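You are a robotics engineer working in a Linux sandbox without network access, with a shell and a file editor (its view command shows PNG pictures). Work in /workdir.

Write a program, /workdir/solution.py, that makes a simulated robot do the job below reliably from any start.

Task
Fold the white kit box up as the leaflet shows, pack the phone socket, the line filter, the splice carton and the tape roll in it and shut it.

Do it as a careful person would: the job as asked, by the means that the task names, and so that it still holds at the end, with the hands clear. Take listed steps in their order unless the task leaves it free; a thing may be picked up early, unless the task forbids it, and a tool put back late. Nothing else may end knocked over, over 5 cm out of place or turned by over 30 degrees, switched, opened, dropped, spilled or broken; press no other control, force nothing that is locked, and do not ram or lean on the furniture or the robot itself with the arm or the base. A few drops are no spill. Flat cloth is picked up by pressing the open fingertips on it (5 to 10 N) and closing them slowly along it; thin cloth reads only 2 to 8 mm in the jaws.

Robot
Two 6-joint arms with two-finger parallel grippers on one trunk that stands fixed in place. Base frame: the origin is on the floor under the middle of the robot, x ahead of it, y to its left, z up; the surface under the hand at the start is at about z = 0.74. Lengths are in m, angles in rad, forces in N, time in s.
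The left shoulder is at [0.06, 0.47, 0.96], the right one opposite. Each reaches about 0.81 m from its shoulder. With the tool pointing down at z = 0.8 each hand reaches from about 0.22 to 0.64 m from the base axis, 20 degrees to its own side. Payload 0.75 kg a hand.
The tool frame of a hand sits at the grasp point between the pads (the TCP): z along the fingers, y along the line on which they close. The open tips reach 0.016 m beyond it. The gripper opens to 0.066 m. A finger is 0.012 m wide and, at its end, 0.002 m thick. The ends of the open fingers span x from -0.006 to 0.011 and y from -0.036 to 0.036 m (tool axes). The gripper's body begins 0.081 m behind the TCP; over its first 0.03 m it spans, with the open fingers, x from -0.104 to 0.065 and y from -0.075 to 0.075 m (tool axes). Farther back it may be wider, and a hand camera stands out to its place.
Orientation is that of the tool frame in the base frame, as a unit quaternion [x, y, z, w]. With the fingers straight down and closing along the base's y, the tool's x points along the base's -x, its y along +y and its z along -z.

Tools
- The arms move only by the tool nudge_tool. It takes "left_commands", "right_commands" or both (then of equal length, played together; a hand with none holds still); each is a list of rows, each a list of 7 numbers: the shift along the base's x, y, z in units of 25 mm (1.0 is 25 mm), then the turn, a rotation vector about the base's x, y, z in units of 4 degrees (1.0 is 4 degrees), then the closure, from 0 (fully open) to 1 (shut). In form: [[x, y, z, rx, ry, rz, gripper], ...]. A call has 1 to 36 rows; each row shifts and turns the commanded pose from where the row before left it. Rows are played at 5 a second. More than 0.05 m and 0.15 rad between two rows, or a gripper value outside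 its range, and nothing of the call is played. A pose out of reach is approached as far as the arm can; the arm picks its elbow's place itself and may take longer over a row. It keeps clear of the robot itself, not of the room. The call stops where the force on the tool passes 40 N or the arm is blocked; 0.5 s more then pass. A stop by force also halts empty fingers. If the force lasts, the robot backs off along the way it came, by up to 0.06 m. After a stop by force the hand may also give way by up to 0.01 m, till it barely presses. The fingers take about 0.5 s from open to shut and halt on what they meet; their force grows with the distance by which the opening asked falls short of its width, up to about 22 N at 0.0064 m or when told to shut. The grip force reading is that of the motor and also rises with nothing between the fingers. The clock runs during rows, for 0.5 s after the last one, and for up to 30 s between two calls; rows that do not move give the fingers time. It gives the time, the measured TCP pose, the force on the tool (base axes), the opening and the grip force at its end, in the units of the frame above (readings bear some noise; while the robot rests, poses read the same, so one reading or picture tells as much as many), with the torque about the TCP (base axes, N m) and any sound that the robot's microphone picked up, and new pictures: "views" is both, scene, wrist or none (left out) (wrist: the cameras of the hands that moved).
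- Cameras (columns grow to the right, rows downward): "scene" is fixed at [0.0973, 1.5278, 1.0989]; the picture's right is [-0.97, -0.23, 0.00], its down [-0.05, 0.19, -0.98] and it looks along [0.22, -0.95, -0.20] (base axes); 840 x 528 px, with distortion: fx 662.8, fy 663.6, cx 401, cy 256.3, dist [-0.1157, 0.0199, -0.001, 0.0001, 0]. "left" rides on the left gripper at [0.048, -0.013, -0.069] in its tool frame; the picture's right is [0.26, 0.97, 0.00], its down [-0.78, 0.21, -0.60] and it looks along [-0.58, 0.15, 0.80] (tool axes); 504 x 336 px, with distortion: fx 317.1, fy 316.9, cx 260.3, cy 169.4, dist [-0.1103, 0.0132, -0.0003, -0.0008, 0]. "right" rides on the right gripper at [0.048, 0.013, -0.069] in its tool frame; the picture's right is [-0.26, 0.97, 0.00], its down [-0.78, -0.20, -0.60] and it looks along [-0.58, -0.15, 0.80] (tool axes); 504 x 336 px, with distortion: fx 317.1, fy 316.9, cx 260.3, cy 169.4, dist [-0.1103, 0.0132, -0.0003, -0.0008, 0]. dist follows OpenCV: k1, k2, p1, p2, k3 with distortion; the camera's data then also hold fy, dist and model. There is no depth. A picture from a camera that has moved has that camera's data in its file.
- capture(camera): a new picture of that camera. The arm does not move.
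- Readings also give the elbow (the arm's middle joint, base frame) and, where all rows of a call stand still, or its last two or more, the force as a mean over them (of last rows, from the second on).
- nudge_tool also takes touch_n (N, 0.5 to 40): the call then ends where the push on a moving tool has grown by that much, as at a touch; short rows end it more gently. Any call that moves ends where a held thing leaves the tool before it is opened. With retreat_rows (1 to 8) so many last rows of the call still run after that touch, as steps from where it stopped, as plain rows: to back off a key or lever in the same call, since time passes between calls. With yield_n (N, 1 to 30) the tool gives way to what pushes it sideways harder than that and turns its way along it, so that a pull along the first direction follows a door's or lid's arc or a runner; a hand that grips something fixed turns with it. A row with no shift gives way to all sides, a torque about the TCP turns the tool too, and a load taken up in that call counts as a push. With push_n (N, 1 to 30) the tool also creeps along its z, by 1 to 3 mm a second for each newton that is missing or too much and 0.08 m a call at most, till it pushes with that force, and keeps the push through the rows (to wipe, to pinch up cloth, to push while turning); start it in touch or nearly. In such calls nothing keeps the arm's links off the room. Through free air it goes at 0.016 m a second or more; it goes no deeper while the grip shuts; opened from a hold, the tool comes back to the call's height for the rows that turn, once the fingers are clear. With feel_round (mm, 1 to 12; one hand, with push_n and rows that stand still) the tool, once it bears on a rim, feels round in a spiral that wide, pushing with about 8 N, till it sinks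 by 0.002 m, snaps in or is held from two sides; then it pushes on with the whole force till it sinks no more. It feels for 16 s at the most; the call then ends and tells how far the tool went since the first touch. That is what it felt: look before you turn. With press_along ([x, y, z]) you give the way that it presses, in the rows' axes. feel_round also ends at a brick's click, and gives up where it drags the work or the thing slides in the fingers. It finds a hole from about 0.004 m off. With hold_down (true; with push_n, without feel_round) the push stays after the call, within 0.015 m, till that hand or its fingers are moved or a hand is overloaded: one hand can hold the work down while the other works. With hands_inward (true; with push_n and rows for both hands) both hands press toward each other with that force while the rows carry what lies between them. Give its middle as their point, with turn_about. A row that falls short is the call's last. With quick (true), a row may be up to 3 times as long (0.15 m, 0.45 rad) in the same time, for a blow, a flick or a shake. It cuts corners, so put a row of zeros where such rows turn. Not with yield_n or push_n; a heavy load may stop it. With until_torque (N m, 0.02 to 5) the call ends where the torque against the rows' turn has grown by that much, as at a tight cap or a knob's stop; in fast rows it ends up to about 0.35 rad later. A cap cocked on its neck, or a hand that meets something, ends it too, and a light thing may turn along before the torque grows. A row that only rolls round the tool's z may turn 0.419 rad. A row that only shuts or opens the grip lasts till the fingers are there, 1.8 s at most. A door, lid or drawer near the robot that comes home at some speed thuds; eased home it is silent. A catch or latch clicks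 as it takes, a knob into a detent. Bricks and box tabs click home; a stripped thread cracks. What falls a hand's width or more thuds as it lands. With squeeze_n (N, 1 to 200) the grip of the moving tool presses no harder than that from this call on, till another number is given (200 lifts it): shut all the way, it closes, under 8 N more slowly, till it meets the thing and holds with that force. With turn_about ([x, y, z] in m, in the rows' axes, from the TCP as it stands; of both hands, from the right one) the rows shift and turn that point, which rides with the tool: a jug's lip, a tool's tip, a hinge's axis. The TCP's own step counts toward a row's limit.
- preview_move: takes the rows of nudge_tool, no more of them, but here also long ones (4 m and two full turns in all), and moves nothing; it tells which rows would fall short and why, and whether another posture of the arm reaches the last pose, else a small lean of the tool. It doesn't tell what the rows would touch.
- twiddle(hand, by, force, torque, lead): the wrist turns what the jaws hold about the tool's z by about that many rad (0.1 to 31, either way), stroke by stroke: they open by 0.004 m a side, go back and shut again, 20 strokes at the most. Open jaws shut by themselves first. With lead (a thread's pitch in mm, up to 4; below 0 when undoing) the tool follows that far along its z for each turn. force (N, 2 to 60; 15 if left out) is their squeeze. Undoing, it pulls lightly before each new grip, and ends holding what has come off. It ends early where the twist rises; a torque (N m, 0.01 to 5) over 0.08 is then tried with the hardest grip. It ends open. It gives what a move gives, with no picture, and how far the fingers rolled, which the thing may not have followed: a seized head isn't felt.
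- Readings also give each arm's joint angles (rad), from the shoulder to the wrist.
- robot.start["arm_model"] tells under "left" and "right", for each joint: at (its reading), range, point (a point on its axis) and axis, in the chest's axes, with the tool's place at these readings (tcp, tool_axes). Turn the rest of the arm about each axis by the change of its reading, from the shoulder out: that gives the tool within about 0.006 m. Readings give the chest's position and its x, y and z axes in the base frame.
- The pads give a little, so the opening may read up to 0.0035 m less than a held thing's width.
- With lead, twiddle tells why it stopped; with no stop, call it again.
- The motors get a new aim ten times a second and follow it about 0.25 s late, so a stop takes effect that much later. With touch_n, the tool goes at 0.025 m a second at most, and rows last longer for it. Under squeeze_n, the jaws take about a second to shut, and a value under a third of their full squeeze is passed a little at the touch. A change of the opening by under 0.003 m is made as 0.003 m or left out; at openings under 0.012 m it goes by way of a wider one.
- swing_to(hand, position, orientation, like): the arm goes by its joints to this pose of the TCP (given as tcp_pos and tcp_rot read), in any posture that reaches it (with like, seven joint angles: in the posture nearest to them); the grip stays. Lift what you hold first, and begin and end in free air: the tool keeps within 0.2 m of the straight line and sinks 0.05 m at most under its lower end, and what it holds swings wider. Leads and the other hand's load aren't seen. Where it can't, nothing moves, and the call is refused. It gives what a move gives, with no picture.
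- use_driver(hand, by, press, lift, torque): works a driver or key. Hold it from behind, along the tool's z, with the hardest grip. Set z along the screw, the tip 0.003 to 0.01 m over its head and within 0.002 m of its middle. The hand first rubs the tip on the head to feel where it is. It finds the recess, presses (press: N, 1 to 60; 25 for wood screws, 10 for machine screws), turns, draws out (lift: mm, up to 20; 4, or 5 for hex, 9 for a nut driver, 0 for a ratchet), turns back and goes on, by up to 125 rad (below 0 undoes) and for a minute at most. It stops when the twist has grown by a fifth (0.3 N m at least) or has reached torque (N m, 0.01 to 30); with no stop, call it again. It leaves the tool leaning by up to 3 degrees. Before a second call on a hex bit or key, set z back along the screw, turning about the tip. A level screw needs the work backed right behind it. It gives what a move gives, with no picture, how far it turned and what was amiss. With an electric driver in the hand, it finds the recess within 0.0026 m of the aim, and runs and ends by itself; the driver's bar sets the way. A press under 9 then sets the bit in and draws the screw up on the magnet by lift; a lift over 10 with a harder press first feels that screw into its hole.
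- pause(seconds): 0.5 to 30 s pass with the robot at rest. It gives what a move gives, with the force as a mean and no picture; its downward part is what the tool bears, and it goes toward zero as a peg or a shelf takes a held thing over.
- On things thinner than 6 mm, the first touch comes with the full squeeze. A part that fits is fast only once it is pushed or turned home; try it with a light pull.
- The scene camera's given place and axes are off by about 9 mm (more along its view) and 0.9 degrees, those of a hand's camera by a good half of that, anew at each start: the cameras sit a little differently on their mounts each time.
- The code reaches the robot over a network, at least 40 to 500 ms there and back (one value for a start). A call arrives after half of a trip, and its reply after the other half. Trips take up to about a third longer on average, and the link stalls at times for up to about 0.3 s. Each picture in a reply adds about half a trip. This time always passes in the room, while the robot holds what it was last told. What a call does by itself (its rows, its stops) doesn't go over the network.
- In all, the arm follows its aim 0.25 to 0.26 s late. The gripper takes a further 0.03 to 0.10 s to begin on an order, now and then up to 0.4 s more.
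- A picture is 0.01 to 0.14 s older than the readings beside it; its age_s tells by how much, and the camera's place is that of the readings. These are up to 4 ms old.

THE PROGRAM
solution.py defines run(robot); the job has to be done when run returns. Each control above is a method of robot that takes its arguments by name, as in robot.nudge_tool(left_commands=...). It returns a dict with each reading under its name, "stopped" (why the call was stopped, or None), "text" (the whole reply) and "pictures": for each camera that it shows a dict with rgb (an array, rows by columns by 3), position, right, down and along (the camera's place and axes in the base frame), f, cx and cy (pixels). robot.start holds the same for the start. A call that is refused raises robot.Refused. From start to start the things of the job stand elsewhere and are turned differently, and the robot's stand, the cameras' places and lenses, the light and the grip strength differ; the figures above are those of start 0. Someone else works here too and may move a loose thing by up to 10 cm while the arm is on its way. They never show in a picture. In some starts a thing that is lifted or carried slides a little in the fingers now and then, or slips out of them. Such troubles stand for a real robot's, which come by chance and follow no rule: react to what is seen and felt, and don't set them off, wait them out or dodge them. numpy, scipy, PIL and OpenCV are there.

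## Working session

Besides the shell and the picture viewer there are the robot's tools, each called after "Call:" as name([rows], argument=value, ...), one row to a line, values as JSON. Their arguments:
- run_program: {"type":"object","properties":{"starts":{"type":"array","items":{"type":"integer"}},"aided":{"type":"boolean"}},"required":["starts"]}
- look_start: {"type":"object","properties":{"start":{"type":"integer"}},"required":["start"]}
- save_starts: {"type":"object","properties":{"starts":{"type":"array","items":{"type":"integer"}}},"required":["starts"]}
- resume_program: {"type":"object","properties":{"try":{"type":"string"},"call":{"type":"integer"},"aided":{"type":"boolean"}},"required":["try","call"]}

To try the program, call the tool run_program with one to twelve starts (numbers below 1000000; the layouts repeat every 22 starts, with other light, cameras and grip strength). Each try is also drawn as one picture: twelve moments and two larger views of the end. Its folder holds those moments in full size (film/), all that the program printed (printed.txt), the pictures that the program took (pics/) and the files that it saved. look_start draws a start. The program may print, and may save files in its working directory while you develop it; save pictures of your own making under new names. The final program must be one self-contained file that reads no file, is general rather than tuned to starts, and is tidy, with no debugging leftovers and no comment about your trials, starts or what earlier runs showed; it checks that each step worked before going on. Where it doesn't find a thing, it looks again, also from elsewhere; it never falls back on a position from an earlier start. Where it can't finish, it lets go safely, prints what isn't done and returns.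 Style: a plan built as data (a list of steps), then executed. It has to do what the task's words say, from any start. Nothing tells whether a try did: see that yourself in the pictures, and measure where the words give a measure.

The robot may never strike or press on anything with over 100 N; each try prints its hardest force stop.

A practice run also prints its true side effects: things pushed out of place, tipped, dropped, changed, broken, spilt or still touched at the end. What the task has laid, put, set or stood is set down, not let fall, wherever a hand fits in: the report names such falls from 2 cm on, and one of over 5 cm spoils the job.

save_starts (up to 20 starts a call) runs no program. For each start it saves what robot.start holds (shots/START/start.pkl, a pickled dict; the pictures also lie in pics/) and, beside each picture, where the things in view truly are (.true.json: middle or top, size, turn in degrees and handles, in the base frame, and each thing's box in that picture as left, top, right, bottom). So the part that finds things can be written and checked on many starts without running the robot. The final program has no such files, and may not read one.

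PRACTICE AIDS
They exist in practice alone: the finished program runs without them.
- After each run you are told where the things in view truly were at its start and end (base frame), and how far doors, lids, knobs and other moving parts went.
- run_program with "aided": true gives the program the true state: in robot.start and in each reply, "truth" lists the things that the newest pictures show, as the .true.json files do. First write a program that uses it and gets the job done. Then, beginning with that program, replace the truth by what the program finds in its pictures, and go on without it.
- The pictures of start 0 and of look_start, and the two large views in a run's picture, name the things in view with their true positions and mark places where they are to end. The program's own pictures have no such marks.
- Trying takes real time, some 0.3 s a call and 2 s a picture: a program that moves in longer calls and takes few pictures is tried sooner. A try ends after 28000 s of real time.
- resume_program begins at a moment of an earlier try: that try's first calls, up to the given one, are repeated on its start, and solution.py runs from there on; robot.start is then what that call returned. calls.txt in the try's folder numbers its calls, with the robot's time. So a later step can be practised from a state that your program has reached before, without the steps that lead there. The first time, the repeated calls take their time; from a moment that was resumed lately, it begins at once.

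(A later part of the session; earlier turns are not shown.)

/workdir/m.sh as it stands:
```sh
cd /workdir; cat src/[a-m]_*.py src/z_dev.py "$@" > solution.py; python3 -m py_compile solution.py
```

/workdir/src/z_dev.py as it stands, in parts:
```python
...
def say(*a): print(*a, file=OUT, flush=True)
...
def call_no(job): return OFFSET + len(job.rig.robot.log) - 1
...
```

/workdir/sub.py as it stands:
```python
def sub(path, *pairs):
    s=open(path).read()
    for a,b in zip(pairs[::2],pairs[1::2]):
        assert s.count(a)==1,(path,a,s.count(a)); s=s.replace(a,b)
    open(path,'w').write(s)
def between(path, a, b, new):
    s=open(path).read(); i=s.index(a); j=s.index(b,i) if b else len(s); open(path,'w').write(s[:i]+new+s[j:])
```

```bash
cd /workdir && cat src/e_fold.py src/g_plan.py
```

```text
# ---------------------------------------------------------------- folding

def in_reach(job):
    """Whether the box lies where both hands reach it; if not, it is slid back there."""
    return bring_to(job, FOLDING_PLACE, ROUGHLY)


def holding_floor(job, x=0):
    return holding(job, job.left, [x, 65, .5], 35, 16)


def holding_front_wall(job):
    return holding(job, job.right, [0, -90.5, 52], 45, 17, 56)


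def fold_ear(job, arm, side, end):
    """One finger sweeps the ear round. A back ear is then pressed against its side wall, so that it stays in."""
    rig, frame, ear = job.rig, job.box.frame, f"{side} {end} ear"
    s, e, height = -SIDE[side], (1 if end == "back" else -1), 30
    slant = height / np.tan(np.radians(job.box.angles[f"{side} side"]))

    def at(R, inward, beyond, width, up=0):
        tips = [s * (91 + slant - inward + width / 2), e * (92.1 + beyond), height + up]
        return Via(frame @ placed(tips, R), width)
    splay = 30 * np.tan(np.radians(max(0, -job.box.angles[ear])))
    sweep = [(-24 - splay, 26, 8), (8, 32, 40), (26, 22, 52), (36, 2, 52), (36, -16, 52), (30, -28, 46)]
    ways = [(22, 8), (32, 8), (40, 8), (42, 12), (48, 16)]
    hand = lambda lean, roll: leaning(arm.side * EX, roll * s * arm.side, -lean)
    lean, roll = arm.easiest(ways, lambda way: [at(hand(*way), *point).pose for point in sweep])
    R, gap = hand(lean, roll), 7 + .35 * roll
    rig.travel(arm, at(R, *sweep[0], 60).pose, 8, squeeze_n=FULL_SQUEEZE)
    job.touch(ear, between=(-40, 104))
    rig.move(arm, at(R, *sweep[0]), Via())
    rig.move(arm, *[at(R, *point) for point in sweep[1:]], step=9)
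    if end == "back":
        rig.move(arm, at(R, slant + gap - 2, -28, gap)._replace(rows=6), Via(rows=2), at(R, *sweep[-1])._replace(rows=4))
    rig.move(arm, at(R, 36, -10, 52), at(R, 36, 22, 52), at(R, 36, 22, 52, 60), step=14)
    job.assume({ear: 90, f"{side} side": 91} if end == "back" else {ear: 70})


def front_ear_in(job, side):
    """The left hand holds the floor so near the side wall that one finger keeps the wall from tipping inward."""
    if job.angle(f"{side} front ear") > 55:
        return True
    if not in_reach(job):
        return False
    wall_top = 91 + 52 * cosd(min(job.angle(f"{side} side") + 1, 86))
    with holding_floor(job, (46 - wall_top) * SIDE[side]) as arm:
        fold_ear(job, arm, side, "front")


def back_ears_in(job):
    sides = [side for side in ("right", "left") if job.angle(f"{side} back ear") < 80]
    if not sides:
        return True
    if not in_reach(job):
        return False
    with holding_front_wall(job) as arm:
        for side in sides:
            fold_ear(job, arm, side, "back")


def across_front(job, arm, x, path):
    """Waypoints in front of the box from (roll, opening, y, z of the outer fingertip), with the hand turned as suits the arm."""
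    def vias(way):
        result = []
        for roll, width, y, z in path:
            R = leaning(EY, roll, way[0] * np.interp(roll, [10, 42], [1, 0]))
            tips = np.array([x, y, z]) + R[:, 1] * width / 2
            result.append(Via(job.box.frame @ placed(tips, flipped(R) if way[1] else R), width))
        return result
    ways = [(pitch, flip) for pitch in (0, -12, -20, -28) for flip in (False, True)]
    return vias(arm.easiest(ways, lambda way: [via.pose for via in vias(way)]))


def scoop(job, arm, path):
    """Slide a finger under the inner wall's raised edge, then follow this path there and back."""
    rig = job.rig
    above, before, *stroke = across_front(job, arm, 0, [(36, 34, -213, 70), (36, 34, -213, 4.4), (36, 34, -213, 2.4),
                                                        (36, 34, -192, 2.4), (36, 34, -183, 11), *path, (36, 60, -215, 50)])
    rig.travel(arm, above.pose, above.width, squeeze_n=FULL_SQUEEZE)
    job.touch("front wall", "wall top", between=(-4, 86))
    rig.move(arm, before, Via())
    rig.settle(arm)
    rig.move(arm, *stroke[:3], step=6)
    rig.move(arm, *stroke[3:-3], Via(), step=9)
    rig.move(arm, *stroke[-3:])


def front_wall_up(job):
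    if job.angle("front wall") > 14:
        return True
    if crease(job, "inner wall", 5, 0) and in_reach(job):
        with holding_floor(job) as arm:
            scoop(job, arm, [(36, 50, -165, 24), (36, 62, -145, 48), (36, 66, -123, 62), (36, 66, -145, 50), (36, 66, -185, 46)])
            job.assume({"front wall": 26})


def inner_wall_creased(job):
    """With the front wall pinned down, the inner wall is bent over. Pushed near its foot, it bends at the first of its two creases."""
    if job.angle("wall top") > 45:
        return True
    if not in_reach(job):
        return False
    with holding(job, job.left, [0, -113, .5], 50, 18, 8) as arm:
        scoop(job, arm, [(44, 44, -170, 8), (46, 46, -158, 10), (46, 46, -152, 17), (46, 44, -145, 24), (47, 40, -136, 28),
                         (48, 36, -127, 26), (44, 50, -160, 34), (40, 60, -200, 42)])
        job.assume({"front wall": 9, "wall top": 60})


def roll_inner_wall(job, arm):
    """The outer finger raises the front wall and backs it; the inner one rocks the inner wall over the ears and down.

    The ears stand proud till the sides are upright, so in every other rock the inner finger bears on the wall's top.
    """
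    move = partial(job.rig.move, arm, step=7, spin=.07)
    stages = dict(
        above=[(45, 66, -205, 45)],
        under=[(45, 66, -175, 12), (45, 66, -158, 3.5), (45, 66, -138, 3.5), (45, 66, -132, 12),
               (46, 66, -128, 27), (52, 66, -119, 36), (58, 66, -106, 39)],
        upright=[(60, 66, -92, 41)],
        narrow=[(60, 46, -92, 41)],
        level=[(40, 45, -93, 41), (26, 41, -94, 40), (12, 35, -95.5, 40)],
        bear=[(58, 30, -94, 41), (54, 19, -95, 40), (48, 17, -95, 39), (30, 24, -95.5, 39), (12, 35, -95.5, 40)],
        ease=[(30, 42, -96, 40), (58, 48, -96, 40), (58, 66, -97, 40), (58, 66, -105, 39)],
        down=[(10, 33, -96, 33), (8, 26, -96, 24), (4, 23, -96, 13), (0, 22, -97, 7)])
    vias = iter(across_front(job, arm, -10, sum(stages.values(), [])))
    stages = {name: [next(vias) for _ in path] for name, path in stages.items()}
    stages["bear"] = [via._replace(force=-EZ * force, rows=5) for via, force in zip(stages["bear"], (0, 0, 11, 3, 0))]
    stages["bear"].insert(3, Via(rows=2))
    job.rig.travel(arm, stages["above"][0].pose, OPEN, squeeze_n=FULL_SQUEEZE)
    job.assume({"front wall": 50, "wall top": 75})
    for name in ("left side", "right side", "left front ear", "right front ear"):
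        job.touch(name, between=(68, 92))
        job.assume({name: 80})
    for rock in range(6):
        for name in ("ease" if rock else "under", "upright", "narrow", "bear" if rock % 2 else "level"):
            move(*stages[name], Via())
        if rock and arm.miss()[2] < 7.5:
            break
    move(*stages["down"][:2], Via())
    if arm.miss()[2] > 22:
        raise Trouble("the inner wall sits on the ears")
    move(*stages["down"][2:], Via())


def click_tabs(job, arm, low):
    """Pinch the double wall shut at its foot, ease the grip so that the tabs drop into their slots, and press them home from above."""
    rig, inward = job.rig, job.box.frame[:3, 1]
    for squeeze in (6, 9, 12):
        rig.move(arm, Via(low, 0, rows=5), Via(rows=3), squeeze_n=FULL_SQUEEZE)
        wall = carry(arm.true_pose(), TIP) - carry(low, TIP)
        rig.move(arm, Via(width=5.4, rows=2), Via(force=-EZ * 10, rows=2), Via(rows=4))
        rig.move(arm, Via(width=11, force=EZ * 0, rows=4), Via(rows=1))
        rig.move(arm, Via(width=0, rows=3), Via(rows=4), Via(force=-EZ * 12, rows=2), Via(rows=3), squeeze_n=squeeze)
        shut = arm.opening < 7.2
        rig.move(arm, Via(width=12, rows=4), Via(force=EZ * 0, rows=1))
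        if shut:
            break
    above = pose(inward * (wall @ inward) + EZ * 62) @ low
    rig.move(arm, Via(width=24, rows=2), above, squeeze_n=FULL_SQUEEZE)
    for offset in (3.2, 4.7, 1.7):
        if rig.clicks < 2:
            T = pose(inward * offset - EZ * 15) @ above
            rig.move(arm, Via(width=2, rows=3), pose(EZ * 7) @ T, Via())
            rig.settle(arm, .8)
            rig.move(arm, Via(T, rows=1), Via(force=-EZ * 21, rows=5), Via(rows=3), may_stop=True)
            rig.move(arm, Via(force=EZ * 0, rows=2), above)


def inner_wall_rolled(job):
    if job.rig.clicks >= 2:
        job.unsure = {}
        job.assume({**ROLLED, "left side": 89.5, "right side": 89.5})
        return True
    if in_reach(job):
        with holding_floor(job) as arm:
            job.touch("front wall", "wall top", between=(-4, 180))
            if job.box.angles["front wall"] < 80:
                roll_inner_wall(job, arm)
            else:
                above, astride = across_front(job, arm, -10, [(0, 34, -109, 80), (0, 34, -107, 7)])
                job.rig.travel(arm, above.pose, above.width, squeeze_n=FULL_SQUEEZE)
                job.rig.move(arm, astride, Via())
            click_tabs(job, arm, placed(carry(job.box.frame, [-10, -92.5, 7]), arm.true_pose(arm.aim)[:3, :3]))


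def lid_rise(box):
    """The angle at which the lid's far end stands over the back wall's foot."""
    return box.angles["back wall"] + .78 * box.angles["lid"]


def touch_lid(job):
    job.touch("back wall", between=(-2, 70))
    job.touch("lid", between=(-20, 30))


def back_wall_up(job):
    """Pinch a wing and take the lid up till the back wall stands. Let go, the wall stays a little raised."""
    if job.angle("back wall") > 12 and lid_rise(job.box) > 8:
        return True
    if not in_reach(job):
        return False
    rig, box = job.rig, job.box
    with holding_front_wall(job) as arm:
        def at(wall, lid, up=0):
            T = box.but(angles={"back wall": wall, "lid": lid}).placements()["lid"]
            lean = np.interp(wall + lid, [0, 14, 92], [28, 20, -48])
            return placed(carry(T, [-87.5, 212, 26 + up]), box.frame[:3, :3] @ pitched(arm, lean))
        resting = box.angles["back wall"], box.angles["lid"]
        rig.travel(arm, at(*resting, 70), 40, squeeze_n=FULL_SQUEEZE)
        touch_lid(job)
        rig.move(arm, at(*resting), Via(), Via(width=12, rows=3))
        rig.move(arm, Via(width=0, rows=3), Via(rows=5), squeeze_n=4)
        rising = [at(wall, np.interp(wall, [0, 20, 90], [0, 6, 10])) for wall in range(14, 85, 10)]
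        rig.move(arm, *rising, Via(), step=14)
        rig.move(arm, *rising[:0:-1], at(24, 0), Via(), step=14)
        rig.move(arm, Via(width=40, rows=3), at(24, 0, 65), squeeze_n=FULL_SQUEEZE)
        job.assume({"back wall": 19})


def lid_still_up(job):
    touch_lid(job)
    return back_wall_up(job)


def on_outside(box, panel, along, lid, flap=0):
    """A point on the lid's or the flap's outer face (box axes) when the back wall stands, and the face's inward normal."""
    T = inv(box.frame) @ box.but(angles={"back wall": 90, "lid": lid, "lid flap": flap}).placements()[panel]
    return carry(T, [0, PANELS[panel].hinge + along, -CARD]), T[:3, 2]


def lid_shut(job):
    """The left hand raises the lid, lowers it with one finger and backs the box with the other. The right tucks the flap in."""
    if job.angle("back wall", "lid") > 150 and job.box.points()[:, 2].max() < CARD_TOP + 59:
        return True
    if not (back_wall_up(job) and in_reach(job)):
        return False
    rig, box, arm, helper = job.rig, job.box, job.left, job.right
    rest, R = min(lid_rise(box), 70), pitched(helper, 45)
    arc = lambda radius, angle: ([0, 94.6 + radius * cosd(angle), max(radius * sind(angle), 6)], 48, 4)
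    on_lid = lambda along, lid, roll, width: (on_outside(box, "lid", along, lid)[0], roll, width)
    backing = lambda dy, dz=0: box.frame @ corner([0, -96.1 + dy, 38 + dz], R, -1)

    def hooked(lid):
        point = on_outside(box, "lid", 62, lid)[0]
        return point, np.degrees(np.arctan2(point[2] - 43, 96.2 - point[1])), np.hypot(point[2] - 43, 96.2 - point[1]) - 1

    def behind(way, point, roll, width):
        hand = leaning(-EY, roll, way[0])
        tips = np.array(point) - hand[:, 1] * (width / 2 + 1) + EZ * abs(sind(way[0])) * TIP_WIDTH / 2
        return Via(box.frame @ placed(tips, flipped(hand) if way[1] else hand), min(width, OPEN))

    def on_flap(along, lid, flap):
        point, normal = on_outside(box, "lid flap", along, lid, flap)
        return box.frame @ corner(point, R, np.clip(10 * R[:, 0] @ normal, -1, 1))
    raising = [arc(300, rest + 12), arc(275, rest - 8), arc(215, rest - 7),
               *[arc(np.interp(a, [20, 84], [208, 188]), a) for a in np.linspace(rest, 85, 8)],
               ([0, 104, 88], 48, 10), ([0, 96, 60], 48, 20)]
    lowering = [on_lid(8, 4, 48, 24), on_lid(24, 17, 48, 40), on_lid(28, 32, 46, 54), on_lid(34, 46, 44, 64),
                on_lid(48, 54, 42, 66), hooked(61), hooked(70)]
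    ways = [(pitch, flip) for pitch in (0, 12, -12, 20, -20) for flip in (False, True)]
    way = arm.easiest(ways, lambda way: [behind(way, *point).pose for point in raising + lowering + [hooked(92)]])
    rig.travel(arm, behind(way, *raising[0]).pose, 4, squeeze_n=FULL_SQUEEZE)
    rig.travel(helper, backing(-25, 60), 56, squeeze_n=FULL_SQUEEZE)
    job.touch("back wall", "lid")
    rig.move(helper, backing(-15), backing(0), Via())
    rig.move(arm, *[behind(way, *point) for point in raising[1:-2]])
    rig.move(arm, *[behind(way, *point) for point in raising[-2:]], step=14)
    rig.move(arm, *[behind(way, *point) for point in lowering], Via(), step=7)
    if norm(arm.miss()) > 15:
        raise Trouble("a wing sits on its side wall")
    rig.settle(arm)
    inward = box.frame[:3, 1] * 2
    rig.move(helper, backing(-38, 10), backing(-40, 70), on_flap(31, 70, 42), on_flap(31, 70, 55))
    pushing = [Via(on_flap(30, 70, angle), force=inward, rows=2) for angle in (70, 85, 100, 115)]
    rig.play({helper: helper.path(pushing + [Via(rows=2)]), arm: arm.path([Via(force=-inward, rows=4)])})
    rig.play({arm: arm.path([behind(way, *hooked(81))._replace(rows=6), Via(rows=2)]),
              helper: helper.path([Via(on_flap(24, 78, 110), rows=6)])})
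    T = helper.true_pose(helper.aim)
    rig.play({helper: helper.path([Via(pose([0, -15, 6]) @ T, force=EZ * 0, rows=2), pose([0, -80, 60]) @ T]),
              arm: arm.path([Via(force=EZ * 0, rows=2)])})
    rig.move(arm, behind(way, *hooked(91))._replace(rows=5), Via(force=-EZ * 4, rows=2), Via(rows=3))
    T = arm.true_pose(arm.aim)
    rig.move(arm, Via(pose([0, 6, 5]) @ T, force=EZ * 0, rows=2), pose([0, 12, 120]) @ T)
    job.assume({"back wall": 89, "lid": 92, "lid flap": 88})


# ---------------------------------------------------------------- the plan

# A step's function checks whether its goal is reached and returns True if so; else it makes one attempt.
Step = namedtuple("Step", "goal work arguments attempts", defaults=((), 5))

PLAN = [
    Step("blank found and left hand calibrated", calibrate, ("left", 13), 3),
    Step("way clear for the blank", make_room, (), 10),
    Step("left side up", crease, ("left side", 62, 146, None), 14),
    Step("blank in the middle", bring_to, (CREASING_PLACE,)),
    Step("right hand calibrated", calibrate, ("right", 8), 3),
    Step("things found", all_found, (), 2),
    Step("room to fold", make_room, (), 10),
    Step("right side up", crease, ("right side", 75, 152), 16),
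    Step("left side upright", crease, ("left side", 75, 152), 8),
    Step("left wing up", crease, ("left lid wing", 87.5, 178), 16),
    Step("right wing up", crease, ("right lid wing", 87.5, 175), 16),
    Step("flap up", crease, ("lid flap", 63, 129), 16),
    Step("inner wall's edge raised", crease, ("inner wall", 6.5, 0), 12),
    Step("box in both hands' reach", bring_to, (FOLDING_PLACE,)),
    Step("right front ear in", front_ear_in, ("right",)),
    Step("left front ear in", front_ear_in, ("left",)),
    Step("front wall up", front_wall_up, (), 12),
    Step("inner wall creased", inner_wall_creased),
    Step("inner wall rolled and its tabs home", inner_wall_rolled, (), 8),
    Step("back ears in", back_ears_in),
    Step("back wall and lid up", back_wall_up),
    *[Step(f"{name} packed", pack, (name,), 12) for name in SIZES],
    Step("lid still up", lid_still_up),
    Step("lid shut", lid_shut, (), 7),
]


def reach(job, step):
    """Work at a step till its own check finds it done. Returns whether it did."""
    job.troubles = 0
    for job.attempt in range(step.attempts):
        try:
            if step.work(job, *step.arguments):
                return True
        except Trouble as trouble:
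            print(f"{step.goal}: {trouble}")
            job.troubles += 1
            job.withdraw()
    return False


def run(robot):
    job = Job(robot)
    steps = list(PLAN)
    while steps and reach(job, steps[0]):
        steps.pop(0)
    job.withdraw()
    print("Not done: " + "; ".join(step.goal for step in steps) if steps else "The box is folded, packed and shut.")
```

```bash
cd /workdir && cat src/f_pack.py
```

```text
# ---------------------------------------------------------------- moving the things

# Where each thing goes in the box, and where the right hand puts things down for the left (box axes).
SLOTS = {"phone socket": (26, -48), "line filter": (-45, -31), "splice carton": (42, 27), "tape roll": (-36, 31)}
HANDOVER = (-45, -160)

# A way to move a thing: the tool's pose where it takes it, the thing as it lies in the jaws, their span, and its goal.
Transfer = namedtuple("Transfer", "pose item span goal")


def within_reach(arm, T):
    """Whether the arm gets there and a little higher."""
    return clear_of_body(T) and arm.room([T, pose(EZ * 45) @ T]) > .045


def grasps(arm, item, heights, tilt):
    """The ways in which the hand can take a thing, the plainest first: the tool's pose, the thing in the jaws, their span."""
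    quarters = {0: 0, 90: 0 if item.length == item.width else 150} if item.length < OPEN - 4 else {0: 0}
    leeway = 10 if item.width > 50 else 24
    turns = [(q + skew, cost + 2 * abs(skew), item.length if q else item.width) for q, cost in quarters.items()
             for skew in ([0] if cost else np.linspace(-leeway, leeway, 7))]
    turns = [(a, 0, item.width) for a in range(0, 180, 15)] if item.round else turns
    rolls = (0, 8, -8, 16, -16) if tilt > 30 and item.height > 24 else (0, 8, -8)
    ways = product(turns, rolls, [pitch for pitch in (0, -12, 12, -24, 24, -34, -45) if abs(pitch) <= tilt], (0, 180))
    for (angle, _, span), roll, pitch, flip in sorted(ways, key=lambda way: way[0][1] + 4 * abs(way[1]) + abs(way[2])):
        held = Item(item.name, item.x, item.y, item.yaw + (angle if item.round else (angle + 45) % 90 - 45))
        R = leaning(turn(EZ, item.yaw + angle + flip) @ EY, roll, pitch)
        T = placed([item.x, item.y, BENCH + 5.5 + OPEN / 2 * abs(sind(roll)) + TIP_WIDTH / 2 * abs(sind(pitch))], R)
        if within_reach(arm, T) and headroom(heights, carry(T, hand_points(min(span + 22, OPEN)))) > 2:
            yield T, held, span


def carrying(move, heights):
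    """The tool's poses along the way of a transfer, each as low as what lies beneath allows."""
    A, B = move.item, move.goal
    hold, spin = inv(A.frame) @ move.pose, (B.yaw - A.yaw + 180) % 360 - 180
    shares = np.linspace(0, 1, 2 + int(max(np.hypot(B.x - A.x, B.y - A.y) / 18, abs(spin) / 6)))
    items = [Item(A.name, A.x + (B.x - A.x) * t, A.y + (B.y - A.y) * t, A.yaw + spin * t) for t in shares]
    wide, hand = cv2.dilate(heights, square(13)), hand_points(move.span)
    lifts = [14 - min(headroom(wide, item.points() - EZ * item.height), headroom(wide, carry(item.frame @ hold, hand))) for item in items]
    return [pose(EZ * max(lifts[max(k - 1, 0):k + 2])) @ item.frame @ hold for k, item in enumerate(items)]


def plan_transfer(job, arm, item, places, tilt):
    """The plainest way to take a thing to one of these places (x, y, turns), the earlier the better; or None.

    After repeated trouble the plainest grasps come last.
    """
    heights, best = job.heights(without=item.name), (np.inf, None)
    ways, passed = list(islice(grasps(arm, item, heights, tilt), 24)), 2 * max(job.troubles - 1, 0)
    for rank, (T, held, span) in enumerate(ways[passed:] + ways[:passed]):
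        hold, hand = inv(held.frame) @ T, hand_points(span + 8)
        for order, (x, y, turns) in enumerate(places):
            if 3 * rank + order >= best[0]:
                break
            for yaw in sorted(turns, key=lambda yaw: -cosd(yaw - held.yaw)):
                move = Transfer(T, held, span, Item(item.name, x, y, yaw))
                U = move.goal.frame @ hold
                if (within_reach(arm, U) and headroom(heights, carry(U, hand)) > 1 and heights[cells(move.goal.points())].max() < 4
                        and arm.room([T, *carrying(move, heights), U]) > .045):
                    best = (3 * rank + order, move)
                    break
    return best[1]


def places_in_box(job, arm, item):
    """Free places on the box's floor round the thing's own slot; the more attempts have failed, the more."""
    offsets = sorted(product(range(-120, 121, 3), repeat=2), key=norm)
    slots = [slot for slot in np.add(SLOTS[item.name], offsets) if (np.abs(slot) + [item.length / 2, item.width / 2] < INSIDE).all()]
    room = cv2.dilate(job.heights(without=item.name), square(3))
    spots = (Item(item.name, *carry(job.box.frame, [*slot, 0])[:2], job.box.yaw) for slot in slots)
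    turns = job.box.yaw + np.arange(0, 360, 15 if item.round else 90 if item.length == item.width else 180)
    free = ((spot.x, spot.y, turns) for spot in spots if room[cells(spot.points())].max() < 4)
    return list(islice(free, 21 * 3 ** (job.attempt // 3)))


def grid_distance(point):
    return norm(GRID[..., :2] - point[:2], axis=2)


def places_on_bench(allowed, near, job, arm, item):
    """Bare places with room for a hand around them, the nearest first.

    The floor looks much like the bench, so none lies close to the robot or beyond the last thing that was seen on the bench.
    """
    free = (distance_from(~job.bare) > 42) & (distance_from(job.heights(without=item.name) > 0) > 60) & allowed
    free &= (GRID[..., 0] > 335) & (GRID[..., 1] > job.bench_end - 5) & (grid_distance(arm.shoulder) < 660)
    near = item.frame[:2, 3] if near is None else near
    spots = sorted(GRID[::4, ::4][free[::4, ::4]], key=lambda spot: norm(spot[:2] - near) + 4 * max(spot[0] - 470, 0))
    return [(x, y, np.arange(0, 360, 30)) for x, y, _ in spots[:40] + spots[40::8]]


def overlook(job, arm, T):
    """A picture of the thing from just over its grasp or, if the arm cannot lean to get there, from further off."""
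    heights, axis = cv2.dilate(job.heights(), square(13)), unit(np.cross(EZ, arm.shoulder - T[:3, 3]))
    for lean in (0, 8, -8, 16, -16, 24):
        U = placed(carry(T, TIP), turn(axis, lean) @ T[:3, :3]) @ pose([20, 0, -90])
        U = pose(EZ * max(0, 30 - headroom(heights, carry(U, hand_points(OPEN))))) @ U
        if arm.room([U]) > .04:
            return job.picture_from(arm, U)
    return job.view(arm, carry(T, TIP), 10, 270, lambda U: 3 * U[2, 2])


def neighbours(job, item):
    """The other things on the bench that lie near this one, the nearest first."""
    distances = {name: np.hypot(other.x - item.x, other.y - item.y) for name, other in job.items.items()}
    return sorted((name for name in distances if 0 < distances[name] < 130 and not job.packed(name)), key=distances.get)


def transfer(job, arm, name, places_for, tilt=45):
    """Look at a thing from just over it, pick it up and set it down elsewhere. Returns False if the hand has no way to."""
    rig, item = job.rig, job.items[name]
    move = plan_transfer(job, arm, item, places_for(job, arm, item), tilt)
    if not move:
        return False
    picture = overlook(job, arm, move.pose)
    for other in neighbours(job, item):
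        job.note_item(picture, other)
    if not job.note_item(picture, name):
        job.lose(name, item.frame[:3, 3])
        raise Trouble(f"the {name} is not where it was")
    item = job.items[name]
    move = plan_transfer(job, arm, item, places_for(job, arm, item), tilt)
    if not move:
        return False
    holds = lambda: -6 < arm.opening - move.span < 6
    rig.travel(arm, pose(EZ * 45) @ move.pose, min(move.span + 22, OPEN))
    rig.move(arm, pose(EZ * 28) @ move.pose, Via())
    rig.settle(arm, 1.5)
    job.lose(name, item.frame[:3, 3])
    rig.move(arm, move.pose, Via(), step=10)
    if arm.miss()[2] > 7:
        raise Trouble(f"a finger has landed on the {name}")
    rig.move(arm, Via(width=0, rows=4), Via(rows=2))
    if not holds():
        raise Trouble(f"the {name} is not held as planned")
    down = pose(EZ * job.heights()[cells(move.goal.points())].max()) @ move.goal.frame @ inv(move.item.frame) @ move.pose
    arm.bias = np.zeros(6)
    if not rig.move(arm, *carrying(move, job.heights()), Via(), step=18, may_stop=True) or not holds():
        job.lose(name, carry(arm.true_pose(), TIP))
        set_down(job, arm, move)
        raise Trouble(f"the {name} has slipped")
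    job.lose(name, move.goal.frame[:3, 3])
    rig.settle(arm, 2)
    if rig.move(arm, down, Via(), step=10, may_stop=True) and holds():
        job.items[name] = move.goal
    rig.move(arm, Via(width=min(move.span + 8, OPEN), rows=3), Via(rows=1), *carrying(move, job.heights())[-1:], step=14)
    return True


def set_down(job, arm, move):
    """Lower what may still be in the jaws onto what lies beneath, and let it go."""
    T = arm.true_pose()
    if arm.opening > 10:
        foot = carry(T @ inv(move.pose), move.item.points() - EZ * move.item.height)
        job.rig.move(arm, Via(pose(-EZ * max(0, headroom(job.heights(), foot) - 2)) @ T, 0), step=10, may_stop=True)
        job.rig.move(arm, Via(width=min(arm.opening + 10, OPEN), rows=3))


def work_area(job):
    """The distance from where the blank and the fingers that fold it are going to be."""
    flat = [Box(box.x, box.y, box.yaw) for box in (CREASING_PLACE, FOLDING_PLACE)]
    way = [Box(job.box.x, job.box.y, job.box.yaw).toward(CREASING_PLACE, share) for share in (.4, .6, .8)]
    lanes = np.array([np.r_[point, 0] + PANELS[name].outward * (length + d) + np.cross(PANELS[name].outward, EZ) * side
                      for name, (point, length) in CREASES.items() for d in range(0, 45, 3) for side in range(-18, 19, 3)])
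    return distance_from(heights_of(np.concatenate([box.points() for box in flat + way] + [carry(box.frame, lanes) for box in flat])) > 0)


def look_round(job):
    """Look at what is still unknown of the work area, till no part of it could hide a thing."""
    for _ in range(6):
        depth = distance_from(broad(job.bare | (job.heights() > 0), 13) | job.searched | (work_area(job) > 45))
        if depth.max() > 15 and len(job.items) < len(SIZES):
            point = GRID[np.unravel_index(depth.argmax(), depth.shape)]
            job.searched |= grid_distance(point) < 25
            with suppress(Trouble):
                job.survey(*point[:2])


def make_room(job):
    """Put aside the things that lie where the box is to be folded, as far as the calibrated hands can."""
    job.look()
    look_round(job)
    for name in list(job.lost):
        job.find(name)
    distance = work_area(job)
    in_the_way = [name for name, item in job.items.items() if distance[cells(item.points())].min() < 8]
    aside = partial(places_on_bench, distance > 55, None)
    for further in (LOOKOUTS[-1:], LOOKOUTS[-3:-1]) if in_the_way else ():
        for point in further:
            if not job.searched[cells(point)]:
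                job.survey(*point)
        if any(transfer(job, arm, name, aside) for name in in_the_way for arm in job.calibrated()[::-1]):
            return False
    return True


def all_found(job):
    """Look for all things anew, as the blank may have taken some along."""
    for name, item in list(job.items.items()):
        job.lose(name, item.frame[:3, 3])
    return all(job.find(name) for name in SIZES)


def pack(job, name):
    """The left hand packs. What it cannot take as it lies is first put where it can, or is freed of its neighbours."""
    job.look()
    item = job.find(name)
    if job.packed(name):
        return True
    if not transfer(job, job.left, name, places_in_box, 24):
        handy = (grid_distance(job.left.shoulder) < 625) & (grid_distance(item.frame[:, 3]) > 25)
        handover = partial(places_on_bench, handy, carry(job.box.frame, [*HANDOVER, 0])[:2])
        for other, arm in product([name] + neighbours(job, item), (job.right, job.left)):
            if other in job.items and transfer(job, arm, other, handover):
                return False
        job.lose(name, item.frame[:3, 3])
```

```bash
cd /workdir && python3 - <<'E'
from sub import *
sub('src/z_dev.py','''def plan_transfer(job, arm, item, places, tilt):''','''_follows = card_follows
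def card_follows(before, after, middle):
    r = False if FAKE else _follows(before, after, middle); th = JOB.rig.robot.truth
    if r or 'box' in th and th['box']['centre'][2] > .7455: say(f"  CLING c{call_no(JOB)}", r, th.get('box', {}).get('centre'))
    return r
def plan_transfer(job, arm, item, places, tilt):''')
E
sh m.sh; cat fall.sh fo.sh; time sh fall.sh 17 7 12 1; sh fo.sh 17 7 12 1
```

```text
cp /workdir/solution.py /tmp/sol.py; export SOL=/tmp/sol.py OMP_NUM_THREADS=1 OPENBLAS_NUM_THREADS=1
echo ${@:-$(seq 0 21)} | tr ' ' '\n' | xargs -P 2 -I{} sh -c 'python3 /workdir/fake.py {} > /tmp/fake{}.txt 2>&1'
for s in "$@"; do echo -n "$s: "; cat /tmp/fake$s.txt | grep -v "^# \|cal [18]\|heard\|True$\|^  d[0-9]" | sed 's/ n[0-9]* / /' | uniq | tr '\n' '|' | sed 's/  */ /g; s/tilt0 //g; s/skew0 //g; s/plan //g; s/line f/F/g; s/splice/C/g; s/phone/S/g; s/tape r/T/g' | cut -c1-900; echo; done
17: The box is folded, packed and shut.| l S None| r S -> 338,-24| l S -> 414,87| l F None| r F tilt24 -> 338,-24| l F -> 343,104| l C None| r C -> 338,-24| l C -> 430,162| l T None| r T -> 338,-24| l T -> 352,169|real 21 sim 1310.6000000000004 |||

7: The box is folded, packed and shut.| l F -> 350,636| l S tilt12 -> 470,636| l C tilt45 skew16 -> 398,708| l S -> 414,87| l F -> 343,104| l C -> 430,162| l T None| r T tilt24 skew30 -> 338,-24| l T -> 352,169|real 20 sim 1389.999999999999 |||

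12: The box is folded, packed and shut.| r C skew8 -> 494,-132| l S tilt24 -> 411,87| l F None| r F -> 338,-24| l F -> 343,104| l C None| r C -> 338,-24| l C -> 430,162| l T None| r T tilt12 -> 338,-24| l T -> 352,169|real 20 sim 1299.4000000000005 |||

1: The box is folded, packed and shut.| l S tilt34 -> 422,636| r F None| l F tilt45 -> 350,708| l S -> 414,87| l F -> 343,104| l C tilt24 -> 430,162| l T None| r T -> 338,-24| l T -> 352,169|real 21 sim 1322.3999999999987 |||

real	0m43.282s
user	1m22.626s
sys	0m1.127s
```

Call:
run_program(starts=[220,221,222,227,230,232,235,236,238,239,240,241], aided=true)

```text
start 220: the program ran to its end; ended at 1779 s after 619 calls; force stops 0; side effects: none; picture: runs/066_start220/film.png
truly, at the start (base frame, m): white kit box middle [0.441, 0.353, 0.741], turned 50.0 degrees; phone socket middle [0.381, 0.015, 0.752], turned -127.0 degrees; white kit box inside top [0.44, 0.354, 0.742], turned 50.0 degrees; line filter middle [0.464, -0.051, 0.751], turned 79.0 degrees; splice carton middle [0.352, 0.113, 0.752], turned -99.0 degrees; tape roll middle [0.558, 0.056, 0.749], turned -12.0 degrees; white kit box left back ear middle [0.274, 0.34, 0.741], turned to -0.0 degrees (shut 90.0, open 0.0); white kit box left side middle [0.366, 0.263, 0.741], turned to -0.0 degrees (shut 90.0, open 0.0); white kit box back wall middle [0.348, 0.43, 0.741], turned to -0.1 degrees (shut 90.0, open 0.0); white kit box left front ear middle [0.46, 0.186, 0.741], turned to 0.0 degrees (shut 90.0, open 0.0); white kit box left lid wing middle [0.186, 0.424, 0.741], turned to 0.0 degrees (shut 90.0, open 0.0); white kit box lid middle [0.258, 0.505, 0.741], turned to 0.1 degrees (shut 90.0, open 0.0); white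 kit box right back ear middle [0.423, 0.52, 0.741], turned to -0.0 degrees (shut 90.0, open 0.0); white kit box right side middle [0.516, 0.443, 0.741], turned to -0.0 degrees (shut 90.0, open 0.0); white kit box front wall middle [0.534, 0.276, 0.741], turned to 0.0 degrees (shut 90.0, open 0.0); white kit box wall top middle [0.555, 0.258, 0.741], turned to -0.0 degrees (shut 90.0, open 0.0)
truly, at the end (base frame, m): white kit box back wall middle [0.385, 0.228, 0.767], turned to 87.9 degrees (shut 90.0, open 0.0); white kit box lid middle [0.387, 0.138, 0.79], turned to 94.0 degrees (shut 90.0, open 0.0); white kit box left lid wing middle [0.299, 0.133, 0.769], turned to 89.9 degrees (shut 90.0, open 0.0); white kit box left side middle [0.296, 0.131, 0.767], turned to 90.9 degrees (shut 90.0, open 0.0); white kit box right lid wing middle [0.475, 0.136, 0.769], turned to 88.8 degrees (shut 90.0, open 0.0); white kit box right side middle [0.477, 0.134, 0.767], turned to 91.0 degrees (shut 90.0, open 0.0); white kit box wall top middle [0.388, 0.04, 0.793], turned to 88.4 degrees (shut 90.0, open 0.0); white kit box lid flap middle [0.388, 0.046, 0.765], turned to 85.9 degrees (shut 90.0, open 0.0); white kit box inner wall middle [0.388, 0.043, 0.768], turned to 90.8 degrees (shut 90.0, open 0.0)
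truly, parts that move: white kit box left back ear turns from 90 (shut) to 0 (open) degrees: -0 at the start, -15.1 to 142.2 on the way, 89.5 at the end; white kit box left side turns from 90 (shut) to 0 (open) degrees: -0 at the start, -0 to 140.6 on the way, 90.9 at the end; white kit box back wall turns from 90 (shut) to 0 (open) degrees: -0.1 at the start, -1 to 90.5 on the way, 87.9 at the end; white kit box left front ear turns from 90 (shut) to 0 (open) degrees: 0 at the start, -7.4 to 139.9 on the way, 89.6 at the end; white kit box left lid wing turns from 90 (shut) to 0 (open) degrees: 0 at the start, 0 to 170.5 on the way, 89.9 at the end; white kit box lid turns from 90 (shut) to 0 (open) degrees: 0.1 at the start, -3.6 to 94 on the way, 94 at the end; white kit box right back ear turns from 90 (shut) to 0 (open) degrees: -0 at the start, -13.2 to 141.6 on the way, 89.5 at the end; white kit box right side turns from 90 (shut) to 0 (open) degrees: -0 at the start, -0 to 143.6 on the way, 91 at the end
The box is folded, packed and shut.

start 221: the program ran to its end; ended at 1769 s after 631 calls; force stops 0; side effects: none; picture: runs/066_start221/film.png
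truly, at the start (base frame, m): white kit box middle [0.35, 0.159, 0.741], turned 11.0 degrees; phone socket middle [0.456, -0.096, 0.752], turned -75.0 degrees; white kit box inside top [0.35, 0.16, 0.742], turned 11.0 degrees; line filter middle [0.557, -0.015, 0.751], turned 107.0 degrees; splice carton middle [0.31, -0.12, 0.752], turned 74.0 degrees; tape roll middle [0.549, -0.149, 0.749], turned -177.0 degrees; white kit box inner wall middle [0.385, -0.015, 0.741], turned to -0.0 degrees (shut 90.0, open 0.0); white kit box wall top middle [0.38, 0.012, 0.741], turned to -0.0 degrees (shut 90.0, open 0.0); white kit box left front ear middle [0.26, 0.017, 0.741], turned to -0.0 degrees (shut 90.0, open 0.0); white kit box front wall middle [0.374, 0.04, 0.741], turned to -0.0 degrees (shut 90.0, open 0.0); white kit box right front ear middle [0.489, 0.062, 0.741], turned to -0.0 degrees (shut 90.0, open 0.0); white kit box left side middle [0.235, 0.136, 0.741], turned to 0.0 degrees (shut 90.0, open 0.0); white kit box left back ear middle [0.212, 0.253, 0.741], turned to 0.0 degrees (shut 90.0, open 0.0); white kit box back wall middle [0.326, 0.277, 0.741], turned to -0.0 degrees (shut 90.0, open 0.0); white kit box right side middle [0.465, 0.182, 0.741], turned to 0.0 degrees (shut 90.0, open 0.0); white kit box right back ear middle [0.441, 0.299, 0.741], turned to 0.0 degrees (shut 90.0, open 0.0)
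truly, at the end (base frame, m): white kit box back wall middle [0.39, 0.211, 0.767], turned to 87.8 degrees (shut 90.0, open 0.0); white kit box lid middle [0.385, 0.121, 0.79], turned to 94.1 degrees (shut 90.0, open 0.0); white kit box left lid wing middle [0.298, 0.122, 0.769], turned to 89.7 degrees (shut 90.0, open 0.0); white kit box left side middle [0.295, 0.12, 0.767], turned to 91.3 degrees (shut 90.0, open 0.0); white kit box right lid wing middle [0.473, 0.114, 0.769], turned to 89.4 degrees (shut 90.0, open 0.0); white kit box right side middle [0.476, 0.111, 0.767], turned to 90.8 degrees (shut 90.0, open 0.0); white kit box wall top middle [0.381, 0.023, 0.793], turned to 90.4 degrees (shut 90.0, open 0.0); white kit box lid flap middle [0.381, 0.029, 0.765], turned to 85.8 degrees (shut 90.0, open 0.0); white kit box inner wall middle [0.381, 0.026, 0.767], turned to 88.8 degrees (shut 90.0, open 0.0)
truly, parts that move: white kit box inner wall turns from 90 (shut) to 0 (open) degrees: -0 at the start, -0.1 to 105.7 on the way, 88.8 at the end; white kit box wall top turns from 90 (shut) to 0 (open) degrees: -0 at the start, -0.1 to 101.3 on the way, 90.4 at the end; white kit box left front ear turns from 90 (shut) to 0 (open) degrees: -0 at the start, -18.6 to 133 on the way, 89.6 at the end; white kit box front wall turns from 90 (shut) to 0 (open) degrees: -0 at the start, -0.1 to 92 on the way, 89.5 at the end; white kit box right front ear turns from 90 (shut) to 0 (open) degrees: -0 at the start, -20.1 to 135.7 on the way, 89.6 at the end; white kit box left side turns from 90 (shut) to 0 (open) degrees: 0 at the start, 0 to 146.6 on the way, 91.3 at the end; white kit box left back ear turns from 90 (shut) to 0 (open) degrees: 0 at the start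, -18.6 to 144.1 on the way, 89.6 at the end; white kit box back wall turns from 90 (shut) to 0 (open) degrees: -0 at the start, -1.6 to 90.5 on the way, 87.8 at the end
The box is folded, packed and shut.

start 222: the program ran to its end; ended at 1683 s after 586 calls; force stops 1, the hardest at 40 N; side effects: none; picture: runs/066_start222/film.png
truly, at the start (base frame, m): white kit box middle [0.411, 0.174, 0.741], turned 37.0 degrees; phone socket middle [0.328, -0.153, 0.752], turned -175.0 degrees; white kit box inside top [0.41, 0.175, 0.742], turned 37.0 degrees; line filter middle [0.454, -0.099, 0.751], turned 161.0 degrees; splice carton middle [0.603, -0.187, 0.752], turned -37.0 degrees; tape roll middle [0.553, -0.097, 0.749], turned -158.0 degrees; white kit box left front ear middle [0.389, 0.007, 0.741], turned to -0.0 degrees (shut 90.0, open 0.0); white kit box left side middle [0.317, 0.104, 0.741], turned to 0.0 degrees (shut 90.0, open 0.0); white kit box left back ear middle [0.246, 0.201, 0.741], turned to 0.0 degrees (shut 90.0, open 0.0); white kit box back wall middle [0.339, 0.271, 0.741], turned to -0.0 degrees (shut 90.0, open 0.0); white kit box front wall middle [0.483, 0.077, 0.741], turned to -0.0 degrees (shut 90.0, open 0.0); white kit box inner wall middle [0.516, 0.032, 0.741], turned to -0.0 degrees (shut 90.0, open 0.0); white kit box wall top middle [0.5, 0.054, 0.741], turned to -0.0 degrees (shut 90.0, open 0.0); white kit box right side middle [0.505, 0.244, 0.741], turned to -0.0 degrees (shut 90.0, open 0.0); white kit box left lid wing middle [0.18, 0.304, 0.741], turned to 0.0 degrees (shut 90.0, open 0.0); white kit box right back ear middle [0.433, 0.34, 0.741], turned to 0.0 degrees (shut 90.0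, open 0.0)
truly, at the end (base frame, m): white kit box inside top [0.382, 0.134, 0.742], turned -2.0 degrees; white kit box left back ear middle [0.322, 0.228, 0.767], turned to 89.5 degrees (shut 90.0, open 0.0); white kit box back wall middle [0.385, 0.228, 0.767], turned to 87.8 degrees (shut 90.0, open 0.0); white kit box lid middle [0.382, 0.138, 0.79], turned to 94.1 degrees (shut 90.0, open 0.0); white kit box left lid wing middle [0.294, 0.139, 0.769], turned to 88.1 degrees (shut 90.0, open 0.0); white kit box left side middle [0.291, 0.136, 0.767], turned to 90.0 degrees (shut 90.0, open 0.0); white kit box right lid wing middle [0.469, 0.132, 0.769], turned to 91.7 degrees (shut 90.0, open 0.0); white kit box right side middle [0.473, 0.129, 0.767], turned to 90.1 degrees (shut 90.0, open 0.0); white kit box wall top middle [0.378, 0.04, 0.793], turned to 91.6 degrees (shut 90.0, open 0.0); white kit box lid flap middle [0.378, 0.047, 0.765], turned to 85.8 degrees (shut 90.0, open 0.0); white kit box inner wall middle [0.378, 0.043, 0.767], turned to 87.6 degrees (shut 90.0, open 0.0); white kit box front wall middle [0.378, 0.038, 0.767], turned to 89.5 degrees (shut 90.0, open 0.0)
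truly, parts that move: white kit box left front ear turns from 90 (shut) to 0 (open) degrees: -0 at the start, -17.2 to 135.7 on the way, 89.6 at the end; white kit box left side turns from 90 (shut) to 0 (open) degrees: 0 at the start, 0 to 146.2 on the way, 90 at the end; white kit box left back ear turns from 90 (shut) to 0 (open) degrees: 0 at the start, -17.2 to 141.1 on the way, 89.5 at the end; white kit box back wall turns from 90 (shut) to 0 (open) degrees: -0 at the start, -2.3 to 90.5 on the way, 87.8 at the end; white kit box front wall turns from 90 (shut) to 0 (open) degrees: -0 at the start, -0.1 to 94.5 on the way, 89.5 at the end; white kit box inner wall turns from 90 (shut) to 0 (open) degrees: -0 at the start, -0 to 106.8 on the way, 87.6 at the end; white kit box wall top turns from 90 (shut) to 0 (open) degrees: -0 at the start, -0 to 100.9 on the way, 91.6 at the end; white kit box right side turns from 90 (shut) to 0 (open) degrees: -0 at the start, -0 to 146.4 on the way, 90.1 at the end
inner wall rolled and its tabs home: a move was stopped: stopped in row 2 (left hand): the force on the tool passed its limit at 40 N (the readings are from after the stop); the commanded pose is now the measured one
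The box is folded, packed and shut.

start 227: the program ran to its end; ended at 587 s after 191 calls; force stops 0; side effects: none; picture: runs/066_start227/film.png
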